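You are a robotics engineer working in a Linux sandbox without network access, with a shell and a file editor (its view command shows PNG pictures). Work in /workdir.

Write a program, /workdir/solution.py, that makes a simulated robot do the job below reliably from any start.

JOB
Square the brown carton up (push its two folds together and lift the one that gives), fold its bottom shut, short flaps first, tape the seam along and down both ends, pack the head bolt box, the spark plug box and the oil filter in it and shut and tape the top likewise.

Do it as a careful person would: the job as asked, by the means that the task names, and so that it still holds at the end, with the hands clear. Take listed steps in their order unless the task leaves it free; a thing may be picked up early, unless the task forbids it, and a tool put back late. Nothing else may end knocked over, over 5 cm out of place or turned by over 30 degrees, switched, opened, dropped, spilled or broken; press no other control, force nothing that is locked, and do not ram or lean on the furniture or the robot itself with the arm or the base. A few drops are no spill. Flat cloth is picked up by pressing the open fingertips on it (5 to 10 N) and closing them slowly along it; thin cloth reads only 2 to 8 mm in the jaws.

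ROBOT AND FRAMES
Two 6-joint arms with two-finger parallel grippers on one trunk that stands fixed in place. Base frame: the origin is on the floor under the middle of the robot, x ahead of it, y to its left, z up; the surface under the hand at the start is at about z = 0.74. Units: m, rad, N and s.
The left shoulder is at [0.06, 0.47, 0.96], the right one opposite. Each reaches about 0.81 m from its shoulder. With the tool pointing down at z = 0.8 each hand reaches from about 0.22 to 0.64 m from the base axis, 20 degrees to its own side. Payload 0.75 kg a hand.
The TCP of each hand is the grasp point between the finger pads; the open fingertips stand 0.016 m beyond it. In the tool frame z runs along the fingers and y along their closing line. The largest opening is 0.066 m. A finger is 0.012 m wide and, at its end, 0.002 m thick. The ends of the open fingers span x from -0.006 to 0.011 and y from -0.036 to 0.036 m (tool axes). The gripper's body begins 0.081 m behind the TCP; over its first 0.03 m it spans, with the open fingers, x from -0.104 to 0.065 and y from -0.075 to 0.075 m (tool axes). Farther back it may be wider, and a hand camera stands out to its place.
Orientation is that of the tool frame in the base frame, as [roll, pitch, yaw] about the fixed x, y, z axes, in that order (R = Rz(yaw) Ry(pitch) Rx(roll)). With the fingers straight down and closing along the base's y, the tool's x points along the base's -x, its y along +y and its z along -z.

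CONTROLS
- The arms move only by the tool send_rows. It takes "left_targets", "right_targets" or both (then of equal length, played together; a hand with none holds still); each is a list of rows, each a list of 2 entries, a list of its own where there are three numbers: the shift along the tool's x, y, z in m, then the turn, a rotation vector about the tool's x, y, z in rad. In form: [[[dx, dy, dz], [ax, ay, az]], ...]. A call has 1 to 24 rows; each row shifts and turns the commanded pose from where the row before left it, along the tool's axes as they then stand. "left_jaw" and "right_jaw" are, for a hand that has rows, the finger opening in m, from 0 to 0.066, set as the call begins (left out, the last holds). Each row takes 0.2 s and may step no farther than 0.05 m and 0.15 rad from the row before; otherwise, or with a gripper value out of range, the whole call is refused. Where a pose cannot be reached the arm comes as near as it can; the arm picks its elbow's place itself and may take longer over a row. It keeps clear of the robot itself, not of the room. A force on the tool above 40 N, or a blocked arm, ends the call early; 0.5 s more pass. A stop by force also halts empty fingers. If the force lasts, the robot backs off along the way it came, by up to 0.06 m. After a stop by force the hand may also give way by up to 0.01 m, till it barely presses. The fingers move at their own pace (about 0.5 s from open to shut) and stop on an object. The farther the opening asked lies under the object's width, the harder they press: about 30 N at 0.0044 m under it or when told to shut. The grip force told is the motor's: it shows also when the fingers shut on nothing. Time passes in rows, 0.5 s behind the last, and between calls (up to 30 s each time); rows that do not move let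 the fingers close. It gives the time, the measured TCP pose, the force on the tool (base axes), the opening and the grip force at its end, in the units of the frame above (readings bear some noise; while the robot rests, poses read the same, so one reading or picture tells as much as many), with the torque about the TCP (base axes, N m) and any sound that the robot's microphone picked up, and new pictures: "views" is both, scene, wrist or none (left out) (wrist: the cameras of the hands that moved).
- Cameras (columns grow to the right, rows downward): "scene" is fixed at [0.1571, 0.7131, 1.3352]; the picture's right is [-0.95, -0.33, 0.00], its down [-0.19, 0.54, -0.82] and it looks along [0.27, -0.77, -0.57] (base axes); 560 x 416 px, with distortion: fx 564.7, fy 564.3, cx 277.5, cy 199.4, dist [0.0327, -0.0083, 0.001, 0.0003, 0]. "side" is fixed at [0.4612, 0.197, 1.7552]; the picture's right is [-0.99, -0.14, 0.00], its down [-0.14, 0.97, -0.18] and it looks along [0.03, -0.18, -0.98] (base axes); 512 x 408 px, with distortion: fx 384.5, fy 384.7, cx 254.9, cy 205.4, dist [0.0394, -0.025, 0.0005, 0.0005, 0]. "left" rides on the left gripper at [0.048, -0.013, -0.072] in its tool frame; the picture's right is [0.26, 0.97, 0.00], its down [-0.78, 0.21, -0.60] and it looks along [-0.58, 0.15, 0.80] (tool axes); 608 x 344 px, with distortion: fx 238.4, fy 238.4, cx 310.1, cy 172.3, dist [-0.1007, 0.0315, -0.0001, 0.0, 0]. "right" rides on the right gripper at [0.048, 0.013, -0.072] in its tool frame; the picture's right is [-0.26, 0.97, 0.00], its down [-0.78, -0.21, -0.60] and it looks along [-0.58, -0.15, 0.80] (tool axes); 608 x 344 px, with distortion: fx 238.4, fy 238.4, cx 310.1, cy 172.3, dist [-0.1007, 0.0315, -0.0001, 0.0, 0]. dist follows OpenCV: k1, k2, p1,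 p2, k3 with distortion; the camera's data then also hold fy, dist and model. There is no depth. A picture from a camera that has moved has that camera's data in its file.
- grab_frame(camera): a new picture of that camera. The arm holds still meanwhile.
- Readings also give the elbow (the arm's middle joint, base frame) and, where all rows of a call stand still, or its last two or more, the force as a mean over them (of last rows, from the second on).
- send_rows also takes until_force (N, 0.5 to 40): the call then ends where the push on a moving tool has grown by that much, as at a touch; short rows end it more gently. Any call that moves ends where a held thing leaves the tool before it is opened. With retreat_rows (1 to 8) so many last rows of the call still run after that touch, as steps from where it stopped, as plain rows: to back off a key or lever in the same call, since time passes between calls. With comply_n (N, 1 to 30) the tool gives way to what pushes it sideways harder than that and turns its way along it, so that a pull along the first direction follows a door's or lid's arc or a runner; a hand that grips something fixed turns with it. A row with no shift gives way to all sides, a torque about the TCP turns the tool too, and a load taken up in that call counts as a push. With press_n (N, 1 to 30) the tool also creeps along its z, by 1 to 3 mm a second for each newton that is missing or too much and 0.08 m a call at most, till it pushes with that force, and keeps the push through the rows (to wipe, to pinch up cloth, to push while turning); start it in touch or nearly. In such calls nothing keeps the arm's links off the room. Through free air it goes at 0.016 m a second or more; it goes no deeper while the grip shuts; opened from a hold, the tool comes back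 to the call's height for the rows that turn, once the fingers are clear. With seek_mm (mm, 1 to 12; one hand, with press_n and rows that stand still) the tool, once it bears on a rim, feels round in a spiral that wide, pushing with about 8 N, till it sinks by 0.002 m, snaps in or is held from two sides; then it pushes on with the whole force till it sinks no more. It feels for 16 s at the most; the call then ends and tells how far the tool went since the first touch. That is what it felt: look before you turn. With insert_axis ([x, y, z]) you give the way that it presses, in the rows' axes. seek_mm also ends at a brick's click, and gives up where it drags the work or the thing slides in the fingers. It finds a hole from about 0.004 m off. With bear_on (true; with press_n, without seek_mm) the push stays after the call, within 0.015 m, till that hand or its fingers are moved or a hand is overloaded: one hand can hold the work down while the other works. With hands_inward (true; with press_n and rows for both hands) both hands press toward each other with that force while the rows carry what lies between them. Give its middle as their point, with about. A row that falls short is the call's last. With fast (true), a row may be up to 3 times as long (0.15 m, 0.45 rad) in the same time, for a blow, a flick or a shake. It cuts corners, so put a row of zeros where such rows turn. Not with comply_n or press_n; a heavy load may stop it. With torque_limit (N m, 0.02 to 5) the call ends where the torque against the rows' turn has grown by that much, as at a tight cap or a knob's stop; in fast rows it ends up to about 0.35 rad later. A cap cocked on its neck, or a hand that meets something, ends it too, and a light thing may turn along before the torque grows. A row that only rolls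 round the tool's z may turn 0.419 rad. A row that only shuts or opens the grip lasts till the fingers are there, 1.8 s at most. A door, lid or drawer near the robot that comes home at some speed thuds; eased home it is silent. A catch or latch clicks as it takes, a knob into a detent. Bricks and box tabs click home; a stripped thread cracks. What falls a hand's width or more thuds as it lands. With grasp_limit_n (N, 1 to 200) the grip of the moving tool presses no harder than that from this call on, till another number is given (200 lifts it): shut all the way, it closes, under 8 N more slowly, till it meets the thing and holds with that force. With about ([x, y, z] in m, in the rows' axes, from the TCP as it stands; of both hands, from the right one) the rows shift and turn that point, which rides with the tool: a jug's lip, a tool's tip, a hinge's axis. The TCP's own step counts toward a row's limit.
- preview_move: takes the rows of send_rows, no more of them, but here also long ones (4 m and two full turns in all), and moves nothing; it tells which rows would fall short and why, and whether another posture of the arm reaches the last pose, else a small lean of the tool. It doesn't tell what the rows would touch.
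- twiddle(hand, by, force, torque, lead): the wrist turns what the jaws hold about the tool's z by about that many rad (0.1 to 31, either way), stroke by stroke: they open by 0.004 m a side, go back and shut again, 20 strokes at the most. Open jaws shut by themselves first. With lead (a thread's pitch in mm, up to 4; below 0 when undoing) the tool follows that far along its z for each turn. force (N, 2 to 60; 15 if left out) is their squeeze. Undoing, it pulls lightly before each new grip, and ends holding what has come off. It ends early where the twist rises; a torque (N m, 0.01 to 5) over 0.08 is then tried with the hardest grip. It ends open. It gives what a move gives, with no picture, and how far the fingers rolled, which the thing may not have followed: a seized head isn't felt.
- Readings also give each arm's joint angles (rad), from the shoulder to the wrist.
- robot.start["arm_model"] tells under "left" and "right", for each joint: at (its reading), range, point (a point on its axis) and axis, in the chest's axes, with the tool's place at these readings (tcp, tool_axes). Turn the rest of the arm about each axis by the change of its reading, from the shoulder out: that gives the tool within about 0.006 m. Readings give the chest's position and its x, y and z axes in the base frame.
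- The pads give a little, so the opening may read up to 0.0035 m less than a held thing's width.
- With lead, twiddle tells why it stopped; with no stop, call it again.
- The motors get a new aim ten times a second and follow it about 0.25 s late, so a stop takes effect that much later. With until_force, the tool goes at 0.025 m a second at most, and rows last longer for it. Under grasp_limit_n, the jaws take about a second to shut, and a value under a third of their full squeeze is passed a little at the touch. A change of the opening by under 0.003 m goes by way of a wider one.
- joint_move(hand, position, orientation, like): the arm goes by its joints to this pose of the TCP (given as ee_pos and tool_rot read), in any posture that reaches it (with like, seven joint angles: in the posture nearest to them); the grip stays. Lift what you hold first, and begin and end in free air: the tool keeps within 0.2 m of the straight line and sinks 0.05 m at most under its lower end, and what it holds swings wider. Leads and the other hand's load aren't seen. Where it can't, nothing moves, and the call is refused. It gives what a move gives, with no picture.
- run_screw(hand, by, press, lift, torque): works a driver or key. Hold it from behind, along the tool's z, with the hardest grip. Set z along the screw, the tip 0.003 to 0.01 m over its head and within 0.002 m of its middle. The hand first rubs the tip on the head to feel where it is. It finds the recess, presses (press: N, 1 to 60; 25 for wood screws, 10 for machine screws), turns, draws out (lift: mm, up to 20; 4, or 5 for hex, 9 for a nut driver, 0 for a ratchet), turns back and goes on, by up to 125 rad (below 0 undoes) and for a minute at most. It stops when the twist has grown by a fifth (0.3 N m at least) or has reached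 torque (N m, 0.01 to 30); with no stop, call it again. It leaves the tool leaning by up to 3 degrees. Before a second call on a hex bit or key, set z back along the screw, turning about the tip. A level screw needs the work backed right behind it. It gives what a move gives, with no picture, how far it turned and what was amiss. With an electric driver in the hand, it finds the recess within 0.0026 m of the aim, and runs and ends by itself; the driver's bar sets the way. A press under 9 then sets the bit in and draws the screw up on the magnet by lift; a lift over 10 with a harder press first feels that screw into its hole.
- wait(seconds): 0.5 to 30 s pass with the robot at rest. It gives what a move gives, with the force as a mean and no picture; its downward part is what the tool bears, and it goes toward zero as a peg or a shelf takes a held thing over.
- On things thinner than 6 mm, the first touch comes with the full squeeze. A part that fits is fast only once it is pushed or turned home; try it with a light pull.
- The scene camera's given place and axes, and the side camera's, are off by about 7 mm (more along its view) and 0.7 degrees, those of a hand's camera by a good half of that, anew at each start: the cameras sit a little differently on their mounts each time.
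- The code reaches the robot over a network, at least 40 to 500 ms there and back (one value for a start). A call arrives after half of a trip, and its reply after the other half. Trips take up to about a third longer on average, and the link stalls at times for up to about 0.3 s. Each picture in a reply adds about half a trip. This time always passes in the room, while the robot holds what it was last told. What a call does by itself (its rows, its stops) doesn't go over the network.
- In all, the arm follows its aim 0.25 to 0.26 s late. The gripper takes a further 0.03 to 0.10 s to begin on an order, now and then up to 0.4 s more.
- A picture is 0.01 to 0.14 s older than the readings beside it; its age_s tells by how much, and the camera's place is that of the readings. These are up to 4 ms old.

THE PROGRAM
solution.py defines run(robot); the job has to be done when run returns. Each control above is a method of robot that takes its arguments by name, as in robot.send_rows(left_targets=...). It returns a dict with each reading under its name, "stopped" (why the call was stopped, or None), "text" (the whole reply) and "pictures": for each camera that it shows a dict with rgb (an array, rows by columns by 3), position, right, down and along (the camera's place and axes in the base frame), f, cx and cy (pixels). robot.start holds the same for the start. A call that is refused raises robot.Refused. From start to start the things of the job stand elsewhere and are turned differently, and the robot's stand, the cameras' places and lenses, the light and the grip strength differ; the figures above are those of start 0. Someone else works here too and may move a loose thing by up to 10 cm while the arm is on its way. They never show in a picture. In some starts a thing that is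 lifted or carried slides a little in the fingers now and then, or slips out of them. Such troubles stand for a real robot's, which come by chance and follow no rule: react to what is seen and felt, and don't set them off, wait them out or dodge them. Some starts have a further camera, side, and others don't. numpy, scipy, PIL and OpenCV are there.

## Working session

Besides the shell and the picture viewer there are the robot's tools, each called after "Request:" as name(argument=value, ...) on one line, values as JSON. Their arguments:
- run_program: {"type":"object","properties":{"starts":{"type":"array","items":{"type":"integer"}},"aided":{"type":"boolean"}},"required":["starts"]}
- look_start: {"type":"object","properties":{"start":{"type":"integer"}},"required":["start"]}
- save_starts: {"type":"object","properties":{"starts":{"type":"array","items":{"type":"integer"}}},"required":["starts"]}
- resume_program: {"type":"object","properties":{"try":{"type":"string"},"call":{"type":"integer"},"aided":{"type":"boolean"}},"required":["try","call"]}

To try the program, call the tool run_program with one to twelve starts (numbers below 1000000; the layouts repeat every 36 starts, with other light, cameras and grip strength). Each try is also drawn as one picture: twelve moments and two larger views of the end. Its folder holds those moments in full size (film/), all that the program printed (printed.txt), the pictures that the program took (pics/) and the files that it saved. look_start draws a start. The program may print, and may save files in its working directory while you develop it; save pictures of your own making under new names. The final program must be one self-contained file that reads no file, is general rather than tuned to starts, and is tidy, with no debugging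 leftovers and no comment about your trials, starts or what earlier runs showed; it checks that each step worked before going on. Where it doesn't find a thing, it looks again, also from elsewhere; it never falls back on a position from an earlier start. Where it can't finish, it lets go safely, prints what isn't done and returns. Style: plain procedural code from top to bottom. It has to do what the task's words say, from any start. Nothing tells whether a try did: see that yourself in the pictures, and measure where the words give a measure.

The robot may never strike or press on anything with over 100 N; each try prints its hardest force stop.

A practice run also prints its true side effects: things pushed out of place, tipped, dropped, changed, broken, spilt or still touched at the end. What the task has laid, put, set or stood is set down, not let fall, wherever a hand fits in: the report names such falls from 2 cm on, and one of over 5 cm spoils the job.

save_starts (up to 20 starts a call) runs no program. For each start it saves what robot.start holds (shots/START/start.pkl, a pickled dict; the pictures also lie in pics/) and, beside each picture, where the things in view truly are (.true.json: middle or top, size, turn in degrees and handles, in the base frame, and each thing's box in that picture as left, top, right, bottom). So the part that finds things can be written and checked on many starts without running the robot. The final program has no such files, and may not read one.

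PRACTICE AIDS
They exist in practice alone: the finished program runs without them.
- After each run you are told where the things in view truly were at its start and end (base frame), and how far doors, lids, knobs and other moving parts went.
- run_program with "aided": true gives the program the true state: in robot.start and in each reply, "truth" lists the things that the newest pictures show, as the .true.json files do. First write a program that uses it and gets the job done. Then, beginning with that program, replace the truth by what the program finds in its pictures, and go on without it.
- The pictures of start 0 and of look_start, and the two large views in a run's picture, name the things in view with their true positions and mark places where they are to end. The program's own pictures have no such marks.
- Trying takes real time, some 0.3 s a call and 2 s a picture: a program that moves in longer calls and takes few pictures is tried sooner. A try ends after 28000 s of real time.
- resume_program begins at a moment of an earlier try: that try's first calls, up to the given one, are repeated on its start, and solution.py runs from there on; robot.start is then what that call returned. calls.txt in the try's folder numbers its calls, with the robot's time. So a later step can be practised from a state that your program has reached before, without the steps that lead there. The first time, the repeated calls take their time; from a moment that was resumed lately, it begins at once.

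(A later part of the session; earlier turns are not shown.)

```bash
cd /workdir && ls && wc -l src/*.py dev/*.py && cat mk2.py && cat ff.sh && cat f4.py
```

```text
an1.py
an2.py
an3.py
an4.py
an5.py
an6.py
cal.pkl
cal2.pkl
crop.py
dev
f1.py
f2.py
f3.py
f4.py
fake.py
ff.sh
g1.py
k1.py
lay.py
lay2.py
lay3.py
layouts.pkl
lg.sh
mk.py
mk2.py
mont.py
off.py
off2.py
pics
plot.py
runs
shots
show.sh
solution.py
src
start0
stood.txt
t1.py
t10.py
t2.py
t3.py
t4.py
t5.py
t6.py
t7.py
t8.py
t9.py
tl.sh
v
zoom.py
   121 src/a_geometry.py
   386 src/b_arms.py
   232 src/c_vision.py
   124 src/d_things.py
   232 src/e_looking.py
   314 src/f_carton.py
   132 src/g_flaps.py
   277 src/h_tape.py
   145 src/i_packing.py
   192 dev/base.py
    17 dev/e1.py
    19 dev/e10.py
    52 dev/e11.py
    14 dev/e12.py
    19 dev/e13.py
    44 dev/e14.py
    21 dev/e15.py
    18 dev/e16.py
    31 dev/e2.py
    25 dev/e3.py
    40 dev/e4.py
    39 dev/e5.py
    50 dev/e6.py
    61 dev/e7.py
    34 dev/e8.py
    68 dev/e9.py
   116 dev/hooks.py
    23 dev/kin.py
    46 dev/lib0.py
    58 dev/lib1.py
    33 dev/p1.py
     6 dev/r1.py
     4 dev/r2.py
    36 dev/s1.py
    22 dev/vis0.py
    10 dev/x1.py
  3061 total
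#!/usr/bin/env python3
# mk2.py [dev files...] [@run:mark] | final
import sys,base64,pickle,glob,re
out=''.join(open(f).read() for f in sorted(glob.glob('/workdir/src/*.py')));res='RESUME=[]\n'
if sys.argv[1:]==['final']:
    out=''.join(l for l in out.splitlines(True) if not l.strip().startswith('dbg')); assert 'dbg' not in out
    out=out.rstrip('\n')+'\n'
else:
    out+=open('/workdir/dev/hooks.py').read()
    for a in sys.argv[1:]:
        if a.startswith('@'):
            run,m=a[1:].split(':'); d=sorted(glob.glob(f'/workdir/runs/{run}*'))[-1]; b=open(f'{d}/mark_{m}.pkl','rb').read()
            res+='RESUME.append(%r)\n'%base64.b64encode(b).decode(); print('resume',d.split('/')[-1],pickle.loads(b)['n'])
        else: out+=open(f'/workdir/dev/{a}.py').read()
    out+=res
open('/workdir/solution.py','w').write(out); compile(out,'s','exec')
#!/bin/bash
cd /workdir; export OMP_NUM_THREADS=1; (timeout 560 python3 $1 0 > v/f0.txt 2>&1 & timeout 560 python3 $1 1 > v/f1.txt 2>&1; wait); sort -n v/f0.txt v/f1.txt
exec(open('/workdir/fake.py').read())
trial([lambda:at_taping_place(vec(95,95,53,53)),tape_seam,turn_over,spread_long_flaps],range(int(sys.argv[1]),36,2))
```

```bash
cd /workdir && cat src/a_geometry.py src/b_arms.py
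```

```text
"""Squares up a carton, tapes its bottom, packs three parts in it and tapes its top.

Lengths are in m. A pose is a 4 x 4 matrix in the base frame. Angles are in degrees,
except for joint angles and rotation vectors, which are in rad.
"""
from itertools import product

import cv2
import numpy as np
from scipy.ndimage import map_coordinates
from scipy.optimize import least_squares
from scipy.spatial.transform import Rotation

EX, EY, EZ = np.eye(3)
TABLE = 0.74
HANDS = ('left', 'right')
SIDE = {'left': 1, 'right': -1}
OTHER = {'left': 'right', 'right': 'left'}


# ---------------------------------------------------------------- geometry

def vec(*values):
    return np.array(values, float)


def unit(v):
    return v / np.linalg.norm(v, axis=-1, keepdims=True)


def sin(angle):
    return np.sin(np.radians(angle))


def cos(angle):
    return np.cos(np.radians(angle))


def wrap(angle, period=360):
    return (angle + period / 2) % period - period / 2


def shift(x, y=None, z=None):
    """The pose that moves by a vector, or a stack of such poses."""
    p = np.asarray(x, float) if y is None else np.stack(np.broadcast_arrays(x, y, z), -1)
    T = np.zeros(p.shape[:-1] + (4, 4)) + np.eye(4)
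    T[..., :3, 3] = p
    return T


def turn(axis, angle):
    """The pose that turns about the axis 'x', 'y' or 'z', or a stack of such poses."""
    i, j = {'x': (1, 2), 'y': (2, 0), 'z': (0, 1)}[axis]
    T = np.zeros(np.shape(angle) + (4, 4)) + np.eye(4)
    T[..., i, i] = T[..., j, j] = cos(angle)
    T[..., j, i] = sin(angle)
    T[..., i, j] = -sin(angle)
    return T


def twist(position, rotation_vector):
    T = shift(position)
    T[:3, :3] = cv2.Rodrigues(np.array(rotation_vector, float))[0]
    return T


def rotation_vector(T):
    return Rotation.from_matrix(T[..., :3, :3]).as_rotvec()


def inverse(T):
    return np.linalg.inv(T)


def origin(T):
    return T[..., :3, 3]


def axis(T, i):
    return T[..., :3, i]


def apply(T, points):
    return np.asarray(points, float) @ np.swapaxes(T[..., :3, :3], -1, -2) + (origin(T) if T.ndim == 2 else origin(T)[..., None, :])


def at(position, T):
    """The orientation of T at another position."""
    return shift(position - origin(T)) @ T


def heading(direction):
    return np.degrees(np.arctan2(direction[..., 1], direction[..., 0]))


def lying(x, y, yaw, z=TABLE):
    return shift(x, y, z) @ turn('z', yaw)


def pointing(azimuth, dip, spin=0):
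    """A tool orientation. With no spin the fingers close level and the camera is underneath."""
    return turn('z', azimuth) @ turn('y', 90 + np.asarray(dip, float)) @ turn('z', spin)


def subdivide(ways, step, angle):
    """Fills in poses between those of each hand's way, equally many for all hands."""
    ways = {hand: np.array(way) for hand, way in ways.items()}
    turns = {hand: rotation_vector(inverse(way[:-1]) @ way[1:]) for hand, way in ways.items()}
    counts = np.max([np.maximum(np.linalg.norm(np.diff(origin(way), axis=0), axis=1) / step,
                                np.linalg.norm(turns[hand], axis=1) / angle) for hand, way in ways.items()], axis=0)
    counts = np.maximum(np.ceil(counts - 1e-6), 1).astype(int)
    leg = np.repeat(np.arange(len(counts)), counts)
    part = np.concatenate([np.arange(1, n + 1) / n for n in counts])[:, None]
    filled = {}
    for hand, way in ways.items():
        poses = shift(origin(way[leg]) * (1 - part) + origin(way[leg + 1]) * part)
        poses[:, :3, :3] = way[leg, :3, :3] @ Rotation.from_rotvec(turns[hand][leg] * part).as_matrix()
        filled[hand] = np.concatenate([way[:1], poses])
    return filled


# ---------------------------------------------------------------- the arms

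SHOULDER = {'left': vec(0.06, 0.47, 0.9605), 'right': vec(0.06, -0.47, 0.9605)}
UPPER_ARM, FOREARM, WRIST, ELBOW_SET = 0.30594, 0.30, 0.20, 0.1974
LOWEST = vec(-3.054, -1.815, 0.035, -3.054, -1.8326, -3.054)
HIGHEST = vec(3.054, 1.2217, 3.1067, 3.054, 2.199, 3.054)
FINGER_END = 0.016
WIDE = 0.066

# Spheres (x, y, z, radius) in the tool frame; those of a finger move out with half the opening.
FINGER_SPHERES = np.array([[0, 0.001, 0.011, 0.006], [0, 0.003, -0.005, 0.009], [0, 0.007, -0.025, 0.014], [0, 0.012, -0.05, 0.02]])
BODY_SPHERES = np.array([[0, y, -0.094, 0.02] for y in (-0.058, -0.03, 0, 0.03, 0.058)]
                        + [[0.048, 0, -0.092, 0.022], [-0.065, 0, -0.125, 0.027], [-0.093, 0, -0.125, 0.027],
                           [0, 0, -0.125, 0.034], [0, 0, -0.16, 0.036], [0, 0, -0.2, 0.045]])

ROBOT = {}
ARM = {hand: {'offset': np.zeros(6), 'load': np.zeros((0, 4)), 'busy': False} for hand in HANDS}
OBSTACLES = {'table': [(shift(0.5, 0, TABLE - 0.5), vec(2, 2, 0.5))],
             'trunk': [(shift(-0.03, 0, 0.6), vec(0.2, 0.6, 0.24))]}


def forward(hand, q):
    """The tool's pose and the elbow's place for joint angles, or for a stack of them."""
    a = np.degrees(np.moveaxis(np.asarray(q, float), -1, 0))
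    s = -SIDE[hand]
    base = turn('z', s * a[0])
    elbow = SHOULDER[hand] + UPPER_ARM * axis(base @ turn('y', a[1] + np.degrees(ELBOW_SET)), 2)
    forearm = shift(elbow) @ base @ turn('y', a[1] + a[2]) @ shift(0, 0, FOREARM)
    return forearm @ turn('z', s * a[3]) @ turn('y', a[4]) @ turn('z', s * a[5]) @ shift(0, 0, WRIST), elbow


def joints(hand, T, bend):
    """The joint angles for poses, with the wrist bent to the side `bend`, and how far they are from a limit."""
    s = -SIDE[hand]
    d = origin(T) - WRIST * axis(T, 2) - SHOULDER[hand]
    stretch = ((d * d).sum(-1) - UPPER_ARM ** 2 - FOREARM ** 2) / (2 * UPPER_ARM * FOREARM)
    elbow = np.arccos(np.clip(stretch, -1, 1))
    swing = np.arctan2(d[..., 1], d[..., 0])
    lean = (np.arctan2(np.hypot(d[..., 0], d[..., 1]), d[..., 2])
            - np.arctan2(FOREARM * np.sin(elbow), UPPER_ARM + FOREARM * np.cos(elbow)))
    M = turn('y', -np.degrees(lean + elbow)) @ turn('z', -np.degrees(swing)) @ T
    q = np.stack([s * swing, lean - ELBOW_SET, elbow + ELBOW_SET,
                  s * np.arctan2(bend * M[..., 1, 2], bend * M[..., 0, 2]),
                  bend * np.arccos(np.clip(M[..., 2, 2], -1, 1)),
                  s * np.arctan2(bend * M[..., 2, 1], -bend * M[..., 2, 0])], -1)
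    read = q - ARM[hand]['offset']
    limits = np.minimum(np.minimum(q, read) - LOWEST, HIGHEST - np.maximum(q, read)).min(-1)
    return q, np.minimum.reduce([limits, np.abs(q[..., 4]) - 0.12, elbow - 0.2 - np.maximum(stretch - 1, 0)])


def follow(hand, poses, bend):
    """The joint angles along a way, and their least distance from a limit."""
    q, margin = joints(hand, poses, bend)
    jump = np.abs(np.diff(q, axis=0)).max() if len(q) > 1 else 0
    return q, min(margin.min(), 1.0 - jump)


def bend_of(hand):
    return 1 if ARM[hand]['q'][4] >= 0 else -1


def spheres(hand, q, jaw):
    """Centres and radii of spheres round the fingers, the gripper, the forearm and the load, for a stack of joint angles."""
    T, elbow = forward(hand, q)
    finger = FINGER_SPHERES + vec(0, jaw / 2, 0, 0)
    gripper = np.vstack([finger, finger * vec(1, -1, 1, 1), BODY_SPHERES])
    wrist = origin(T) - WRIST * axis(T, 2)
    forearm = np.stack([wrist + (elbow - wrist) * part for part in (0.2, 0.4, 0.6, 0.8, 1)], -2)
    load = ARM[hand]['load']
    return (np.concatenate([apply(T, gripper[:, :3]), forearm, apply(T, load[:, :3])], -2),
            np.r_[gripper[:, 3], [0.045] * 5, load[:, 3]])


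def distance(points, boxes):
    """How far points lie outside the nearest of some boxes (pose, half sizes)."""
    least = np.full(points.shape[:-1], np.inf)
    for T, half in boxes:
        d = np.abs((points - origin(T)) @ T[:3, :3]) - half
        least = np.minimum(least, np.linalg.norm(np.maximum(d, 0), axis=-1) + np.minimum(d.max(-1), 0))
    return least


def room(hand, q, jaw, touching=(), moving=()):
    """The free space round an arm for a stack of joint angles.

    The fingers and their load may meet what is `touching`, and what is `moving` does not count.
    """
    centres, radii = spheres(hand, q, jaw)
    body = slice(2 * len(FINGER_SPHERES), 2 * len(FINGER_SPHERES) + len(BODY_SPHERES) + 5)
    free = np.full(len(q), np.inf)
    for name, boxes in OBSTACLES.items():
        if name not in moving:
            part = body if name in touching else slice(None)
            free = np.minimum(free, (distance(centres[:, part], boxes) - radii[part]).min(-1))
    if OTHER[hand] not in moving:
        free = np.minimum(free, (distance_to_arm(centres, OTHER[hand]) - radii).min(-1) - 0.01)
    return free


def distance_to_arm(points, hand):
    centres, radii = spheres(hand, ARM[hand]['q'][None], ARM[hand]['jaw'])
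    return (np.linalg.norm(points[..., None, :] - centres[0], axis=-1) - radii).min(-1)


def motor_joints(hand, reply):
    """The joint angles as the motors read them, refined by the tool's pose."""
    coarse = vec(*reply[hand + '_joint angles'])[[0, 1, 3, 4, 5, 6]]
    fine = joints(hand, read_pose(hand, reply), 1 if coarse[4] >= 0 else -1)[0]
    return fine if np.abs(fine - coarse).max() < 0.03 else coarse


def read_pose(hand, reply):
    return twist(reply[hand + '_ee_pos'], Rotation.from_euler('xyz', reply[hand + '_tool_rot']).as_rotvec())


def where(hand):
    """Where the tool truly is."""
    return forward(hand, motor_joints(hand, ROBOT['reply']) + ARM[hand]['offset'])[0]


def opening(hand):
    return ROBOT['reply'][hand + '_finger_gap']


def aim(hand, by=0):
    """Where the tool was last sent, shifted."""
    return shift(by + np.zeros(3)) @ ARM[hand]['aim']


def lag(hand):
    return origin(aim(hand)) - origin(where(hand))


def command_for(hand, q, drag):
    """The pose to command so that the joints come to rest at q, although their friction holds them back."""
    play = vec(0.0035, 0.0135 + 0.012 * abs(np.sin(q[1] + ELBOW_SET)), 0.008, 0.003, 0.004, 0.003)
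    return forward(hand, q - ARM[hand]['offset'] + play * drag)[0]


def take_bearings(hand):
    """Takes the place at which a free arm rests as the result of its last command."""
    arm = ARM[hand]
    arm['q'] = motor_joints(hand, ROBOT['reply']) + arm['offset']
    arm['command'] = command_for(hand, arm['q'], arm['drag'])


def stand_still(hands):
    """Gives up the hands' aims, as after a stop."""
    for hand in hands:
        ARM[hand].update(drag=np.zeros(6), aim=where(hand))
        take_bearings(hand)


def start_arms(robot):
    ROBOT.update(robot=robot, reply=robot.start)
    for hand in HANDS:
        ARM[hand]['jaw'] = opening(hand)
    stand_still(HANDS)


def send(paths, jaws=None, **options):
    """Drives the arms through stacks of joint angles. Gives the text of the replies."""
    rows = {hand: [] for hand in paths}
    for step in zip(*paths.values()):
        goals, pieces = {}, 1
        for hand, q in zip(paths, step):
            arm = ARM[hand]
            arm['drag'] = np.clip(arm['drag'] + (q - arm['q']) / 0.001, -1, 1)
            arm['q'] = q
            goals[hand] = command_for(hand, q, arm['drag'])
            change = inverse(arm['command']) @ goals[hand]
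            pieces = max(pieces, int(max(np.linalg.norm(origin(change)) / 0.0495, np.linalg.norm(rotation_vector(change)) / 0.149)) + 1)
        for hand, goal in goals.items():
            change = inverse(ARM[hand]['command']) @ goal
            move, spin = origin(change) / pieces, rotation_vector(change) / pieces
            rows[hand] += [[apply(twist(0 * EZ, -k * spin), move).tolist(), spin.tolist()] for k in range(pieces)]
            ARM[hand]['command'] = goal
    for hand in paths:
        ARM[hand]['aim'] = forward(hand, ARM[hand]['q'])[0]
    for hand, jaw in (jaws or {}).items():
        ARM[hand]['jaw'] = options[hand + '_jaw'] = float(min(jaw, WIDE))
    text = ''
    for first in range(0, len(rows[hand]), 24):
        reply = ROBOT['robot'].send_rows(**{hand + '_targets': rows[hand][first:first + 24] for hand in rows}, **options)
        ROBOT['reply'] = reply
        text += reply['text']
        dbg_reply(paths)
        if reply['stopped'] or 'out of reach' in reply['text']:
            stand_still(paths)
            raise RuntimeError('a move was cut short: %s' % (reply['stopped'] or 'out of reach'))
    return text


def press(ways, step=0.01, jaws=None, **options):
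    """Moves the hands through lists of poses, in touch with something or about to be."""
    ways = subdivide({hand: [aim(hand)] + list(way) for hand, way in ways.items()}, step, min(0.12, step * 6))
    paths = {}
    for hand, way in ways.items():
        q, margin = follow(hand, way, bend_of(hand))
        if margin < min(-0.1, follow(hand, way[:1], bend_of(hand))[1]):
            raise RuntimeError('the %s arm cannot follow its way' % hand)
        paths[hand] = q[1:]
    return send(paths, jaws, **options)


def glide(ways, step=0.03, jaws=None, **options):
    """Moves the hands through lists of poses in free air."""
    press(ways, step, jaws, **options)
    for hand in ways:
        take_bearings(hand)


def settle(*hands):
    """Corrects what the last free move fell short by."""
    for _ in range(3):
        astray = [hand for hand in hands if np.linalg.norm(lag(hand)) > 0.0015]
        if astray:
            glide({hand: [aim(hand)] for hand in astray})


def set_jaws(jaws, **options):
    for hand, jaw in jaws.items():
        ARM[hand]['jaw'] = jaw
        options.update({hand + '_jaw': jaw, hand + '_targets': [[[0, 0, 0], [0, 0, 0]]] * 3})
    ROBOT['reply'] = ROBOT['robot'].send_rows(**options)
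    dbg_reply(jaws)
    if ROBOT['reply']['stopped']:
        stand_still(jaws)


def wait(seconds):
    ROBOT['reply'] = ROBOT['robot'].wait(seconds=seconds)


def feel(directions, farthest, step=0.003, give=0.003):
    """Advances the hands in small steps until each falls behind. Gives the poses of those that met something."""
    before = {hand: lag(hand) @ d for hand, d in directions.items()}
    met = {}
    for _ in range(round(farthest / step)):
        going = {hand: d for hand, d in directions.items() if hand not in met}
        if going:
            press({hand: [aim(hand, step * d)] for hand, d in going.items()})
        met.update({hand: where(hand) for hand, d in going.items() if lag(hand) @ d - before[hand] > give})
    return met


def joint_path(hand, corners):
    """Joint angles along straight lines between corners. The wrist passes its straight pose by itself."""
    stops = [corners[0]]
    for b in corners[1:]:
        a = stops[-1]
        if a[4] * b[4] < 0:
            middle = a + (b - a) * a[4] / (a[4] - b[4])
            stops += [middle + vec(0, 0, 0, 0, 0.17 * np.sign(end[4]), 0) for end in (a, b)]
        stops.append(b)
    path = [stops[0][None]]
    for a, b in zip(stops, stops[1:]):
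        T = forward(hand, np.linspace(a, b, 9))[0]
        length = np.linalg.norm(np.diff(origin(T), axis=0), axis=1).max() / 0.038
        angle = np.linalg.norm(rotation_vector(inverse(T[:-1]) @ T[1:]), axis=1).max() / 0.125
        count = 1 if a[4] * b[4] < 0 else int(max(8 * length, 8 * angle, np.abs(b - a).max() / 0.14)) + 1
        path.append(np.linspace(a, b, count + 1)[1:])
    return np.vstack(path)


def route(hand, goal, jaw):
    """A short way by the joints to the goal that keeps clear of everything, or None."""
    start = ARM[hand]['q']
    jaw = max(jaw, ARM[hand]['jaw'])
    ends = room(hand, np.array([start, goal]), jaw)
    chance = np.random.default_rng(0)
    for tried in range(400):
        spread = min(tried / 60, 1)
        between = [start + (goal - start) * part + spread * (chance.normal(size=6) * vec(0.25, 0.2, 0.25, 0.2, 0.3, 0.2) - vec(0, 0.25, 0, 0, 0, 0))
                   for part in (chance.uniform(0, 0.15), chance.uniform(0.85, 1))] if tried else []
        between = [np.clip(q, LOWEST + vec(0.15, 0.15, 0.5, 0.15, 0.15, 0.15), HIGHEST - 0.15) for q in between]
        if any(abs(q[4]) < 0.2 for q in between):
            continue
        path = joint_path(hand, [start] + between + [goal])
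        steps = np.abs(np.diff(path, axis=0)).max(1)
        gone = np.r_[0, np.cumsum(steps)]
        needed = np.minimum(0.04, np.minimum(ends[0] + 0.06 * gone, ends[1] + 0.06 * (gone[-1] - gone))) - 0.004
        if (room(hand, path, jaw) >= needed).all():
            return path[1:]
    return None


def eased(path):
    """The steps of a path after its start, with the last ones shortened so that the arm does not overshoot."""
    last = len(path) - 1
    places = np.r_[np.arange(1, last - 2), last - vec(2.1, 1.4, 0.8, 0.35, 0.1, 0)]
    return np.column_stack([np.interp(places[places > 0], np.arange(len(path)), angles) for angles in path.T])


def swing(hand, path, jaw):
    """Drives a free arm along a route. Rows cannot take the wrist through its straight pose, so that is a joint move."""
    arm = ARM[hand]
    for piece in np.split(path, np.flatnonzero(np.diff(path[:, 4] >= 0)) + 1):
        if piece[0, 4] * arm['q'][4] < 0:
            q = piece[0] - arm['offset']
            T = forward(hand, q)[0]
            ROBOT['reply'] = ROBOT['robot'].joint_move(
                hand=hand, position=origin(T).tolist(), like=np.insert(q, 2, 0).tolist(),
                orientation=Rotation.from_matrix(T[:3, :3]).as_euler('xyz').tolist())
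            arm.update(q=piece[0], command=T)
            if len(piece) > 5:
                swing(hand, piece[1:3], jaw)
                piece = piece[3:]
        send({hand: eased(np.vstack([arm['q'], piece]))}, {hand: jaw})
    take_bearings(hand)


def travel(hand, goal, jaw=WIDE):
    """Takes a hand through free air to joint angles. The other hand makes way if it has to and can."""
    path = route(hand, goal, jaw) if room(hand, goal[None], jaw)[0] > -0.005 else None
    if path is None and not ARM[OTHER[hand]]['busy']:
        park(OTHER[hand])
    path = route(hand, goal, jaw) if path is None else path
    if path is None:
        raise RuntimeError('no free way for the %s arm' % hand)
    swing(hand, path, jaw)


def park(hand):
    goal = joints(hand, shift(0.33, 0.42 * SIDE[hand], 1.06) @ pointing(0, 80), 1)[0]
    path = route(hand, goal, ARM[hand]['jaw'])
    if path is None:
        raise RuntimeError('no free way for the %s arm' % hand)
    swing(hand, path, ARM[hand]['jaw'])


def rate(hand, way, jaw, touching=(), moving=()):
    """How well a hand can follow a way: 1 at best, below 0 if it cannot. Also gives the first joint angles."""
    way = subdivide({hand: list(way) + [way[-1]]}, 0.04, 0.2)[hand]
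    now = bend_of(hand)
    q, margin = follow(hand, way, now)
    if margin < 0.3:
        q, margin = max((q, margin), follow(hand, way, -now), key=lambda path: path[1] + 0.02 * (path[0][0, 4] * now > 0))
    mark = min(margin / 0.3, 1)
    if mark > -1:
        mark = min(mark, room(hand, q, jaw, touching, (OTHER[hand],) * (not ARM[OTHER[hand]]['busy']) + moving).min() / 0.025)
    return mark, q[0]


def best(hand, way_of, options, jaw, touching=(), moving=()):
    """The way that rates best, with its mark. Options are a cost, which counts against the mark, and arguments for `way_of`."""
    top, chosen = -np.inf, None
    for cost, *choice in sorted(options, key=lambda option: option[0]):
        if 1 - cost <= top:
            break
        way = way_of(*choice)
        mark, q = rate(hand, way, jaw, touching, moving)
        if mark - cost - (mark < 0) > top:
            top, chosen = mark - cost - (mark < 0), {'mark': mark, 'way': way, 'q': q, 'jaw': jaw, 'choice': choice}
    return chosen


def worst(plans):
    return min(plan['mark'] for plan in plans.values())


def approach(plans):
    """Brings the hands to the first poses of their ways, in a posture from which they can follow them."""
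    dbg('approach', {hand: (plan['mark'], plan['choice']) for hand, plan in plans.items()})
    if worst(plans) < -0.3:
        raise RuntimeError('it is out of reach or hemmed in')
    for hand in 2 * sorted(plans, key=lambda hand: -room(hand, plans[hand]['q'][None], plans[hand]['jaw'])[0]):
        if np.abs(plans[hand]['q'] - ARM[hand]['q']).max() > 0.1 or ARM[hand]['jaw'] != plans[hand]['jaw']:
            travel(hand, plans[hand]['q'], plans[hand]['jaw'])


def part_of(plans, first, last=None):
    return {hand: plan['way'][first:last] for hand, plan in plans.items()}


def withdraw(*hands):
    """Draws hands back along their fingers and upward until they are clear."""
    for _ in range(4):
        tight = [hand for hand in hands if room(hand, ARM[hand]['q'][None], ARM[hand]['jaw'])[0] < 0.02]
        if tight:
            glide({hand: [aim(hand, 0.025 * unit(EZ - axis(aim(hand), 2)))] for hand in tight}, 0.015)


def fingertip(T, finger=0, jaw=0):
    """The tool's pose that puts the end of a finger (-1 or 1, or 0 for their middle) at T."""
    return T @ shift(0, -finger * jaw / 2, -FINGER_END)
```

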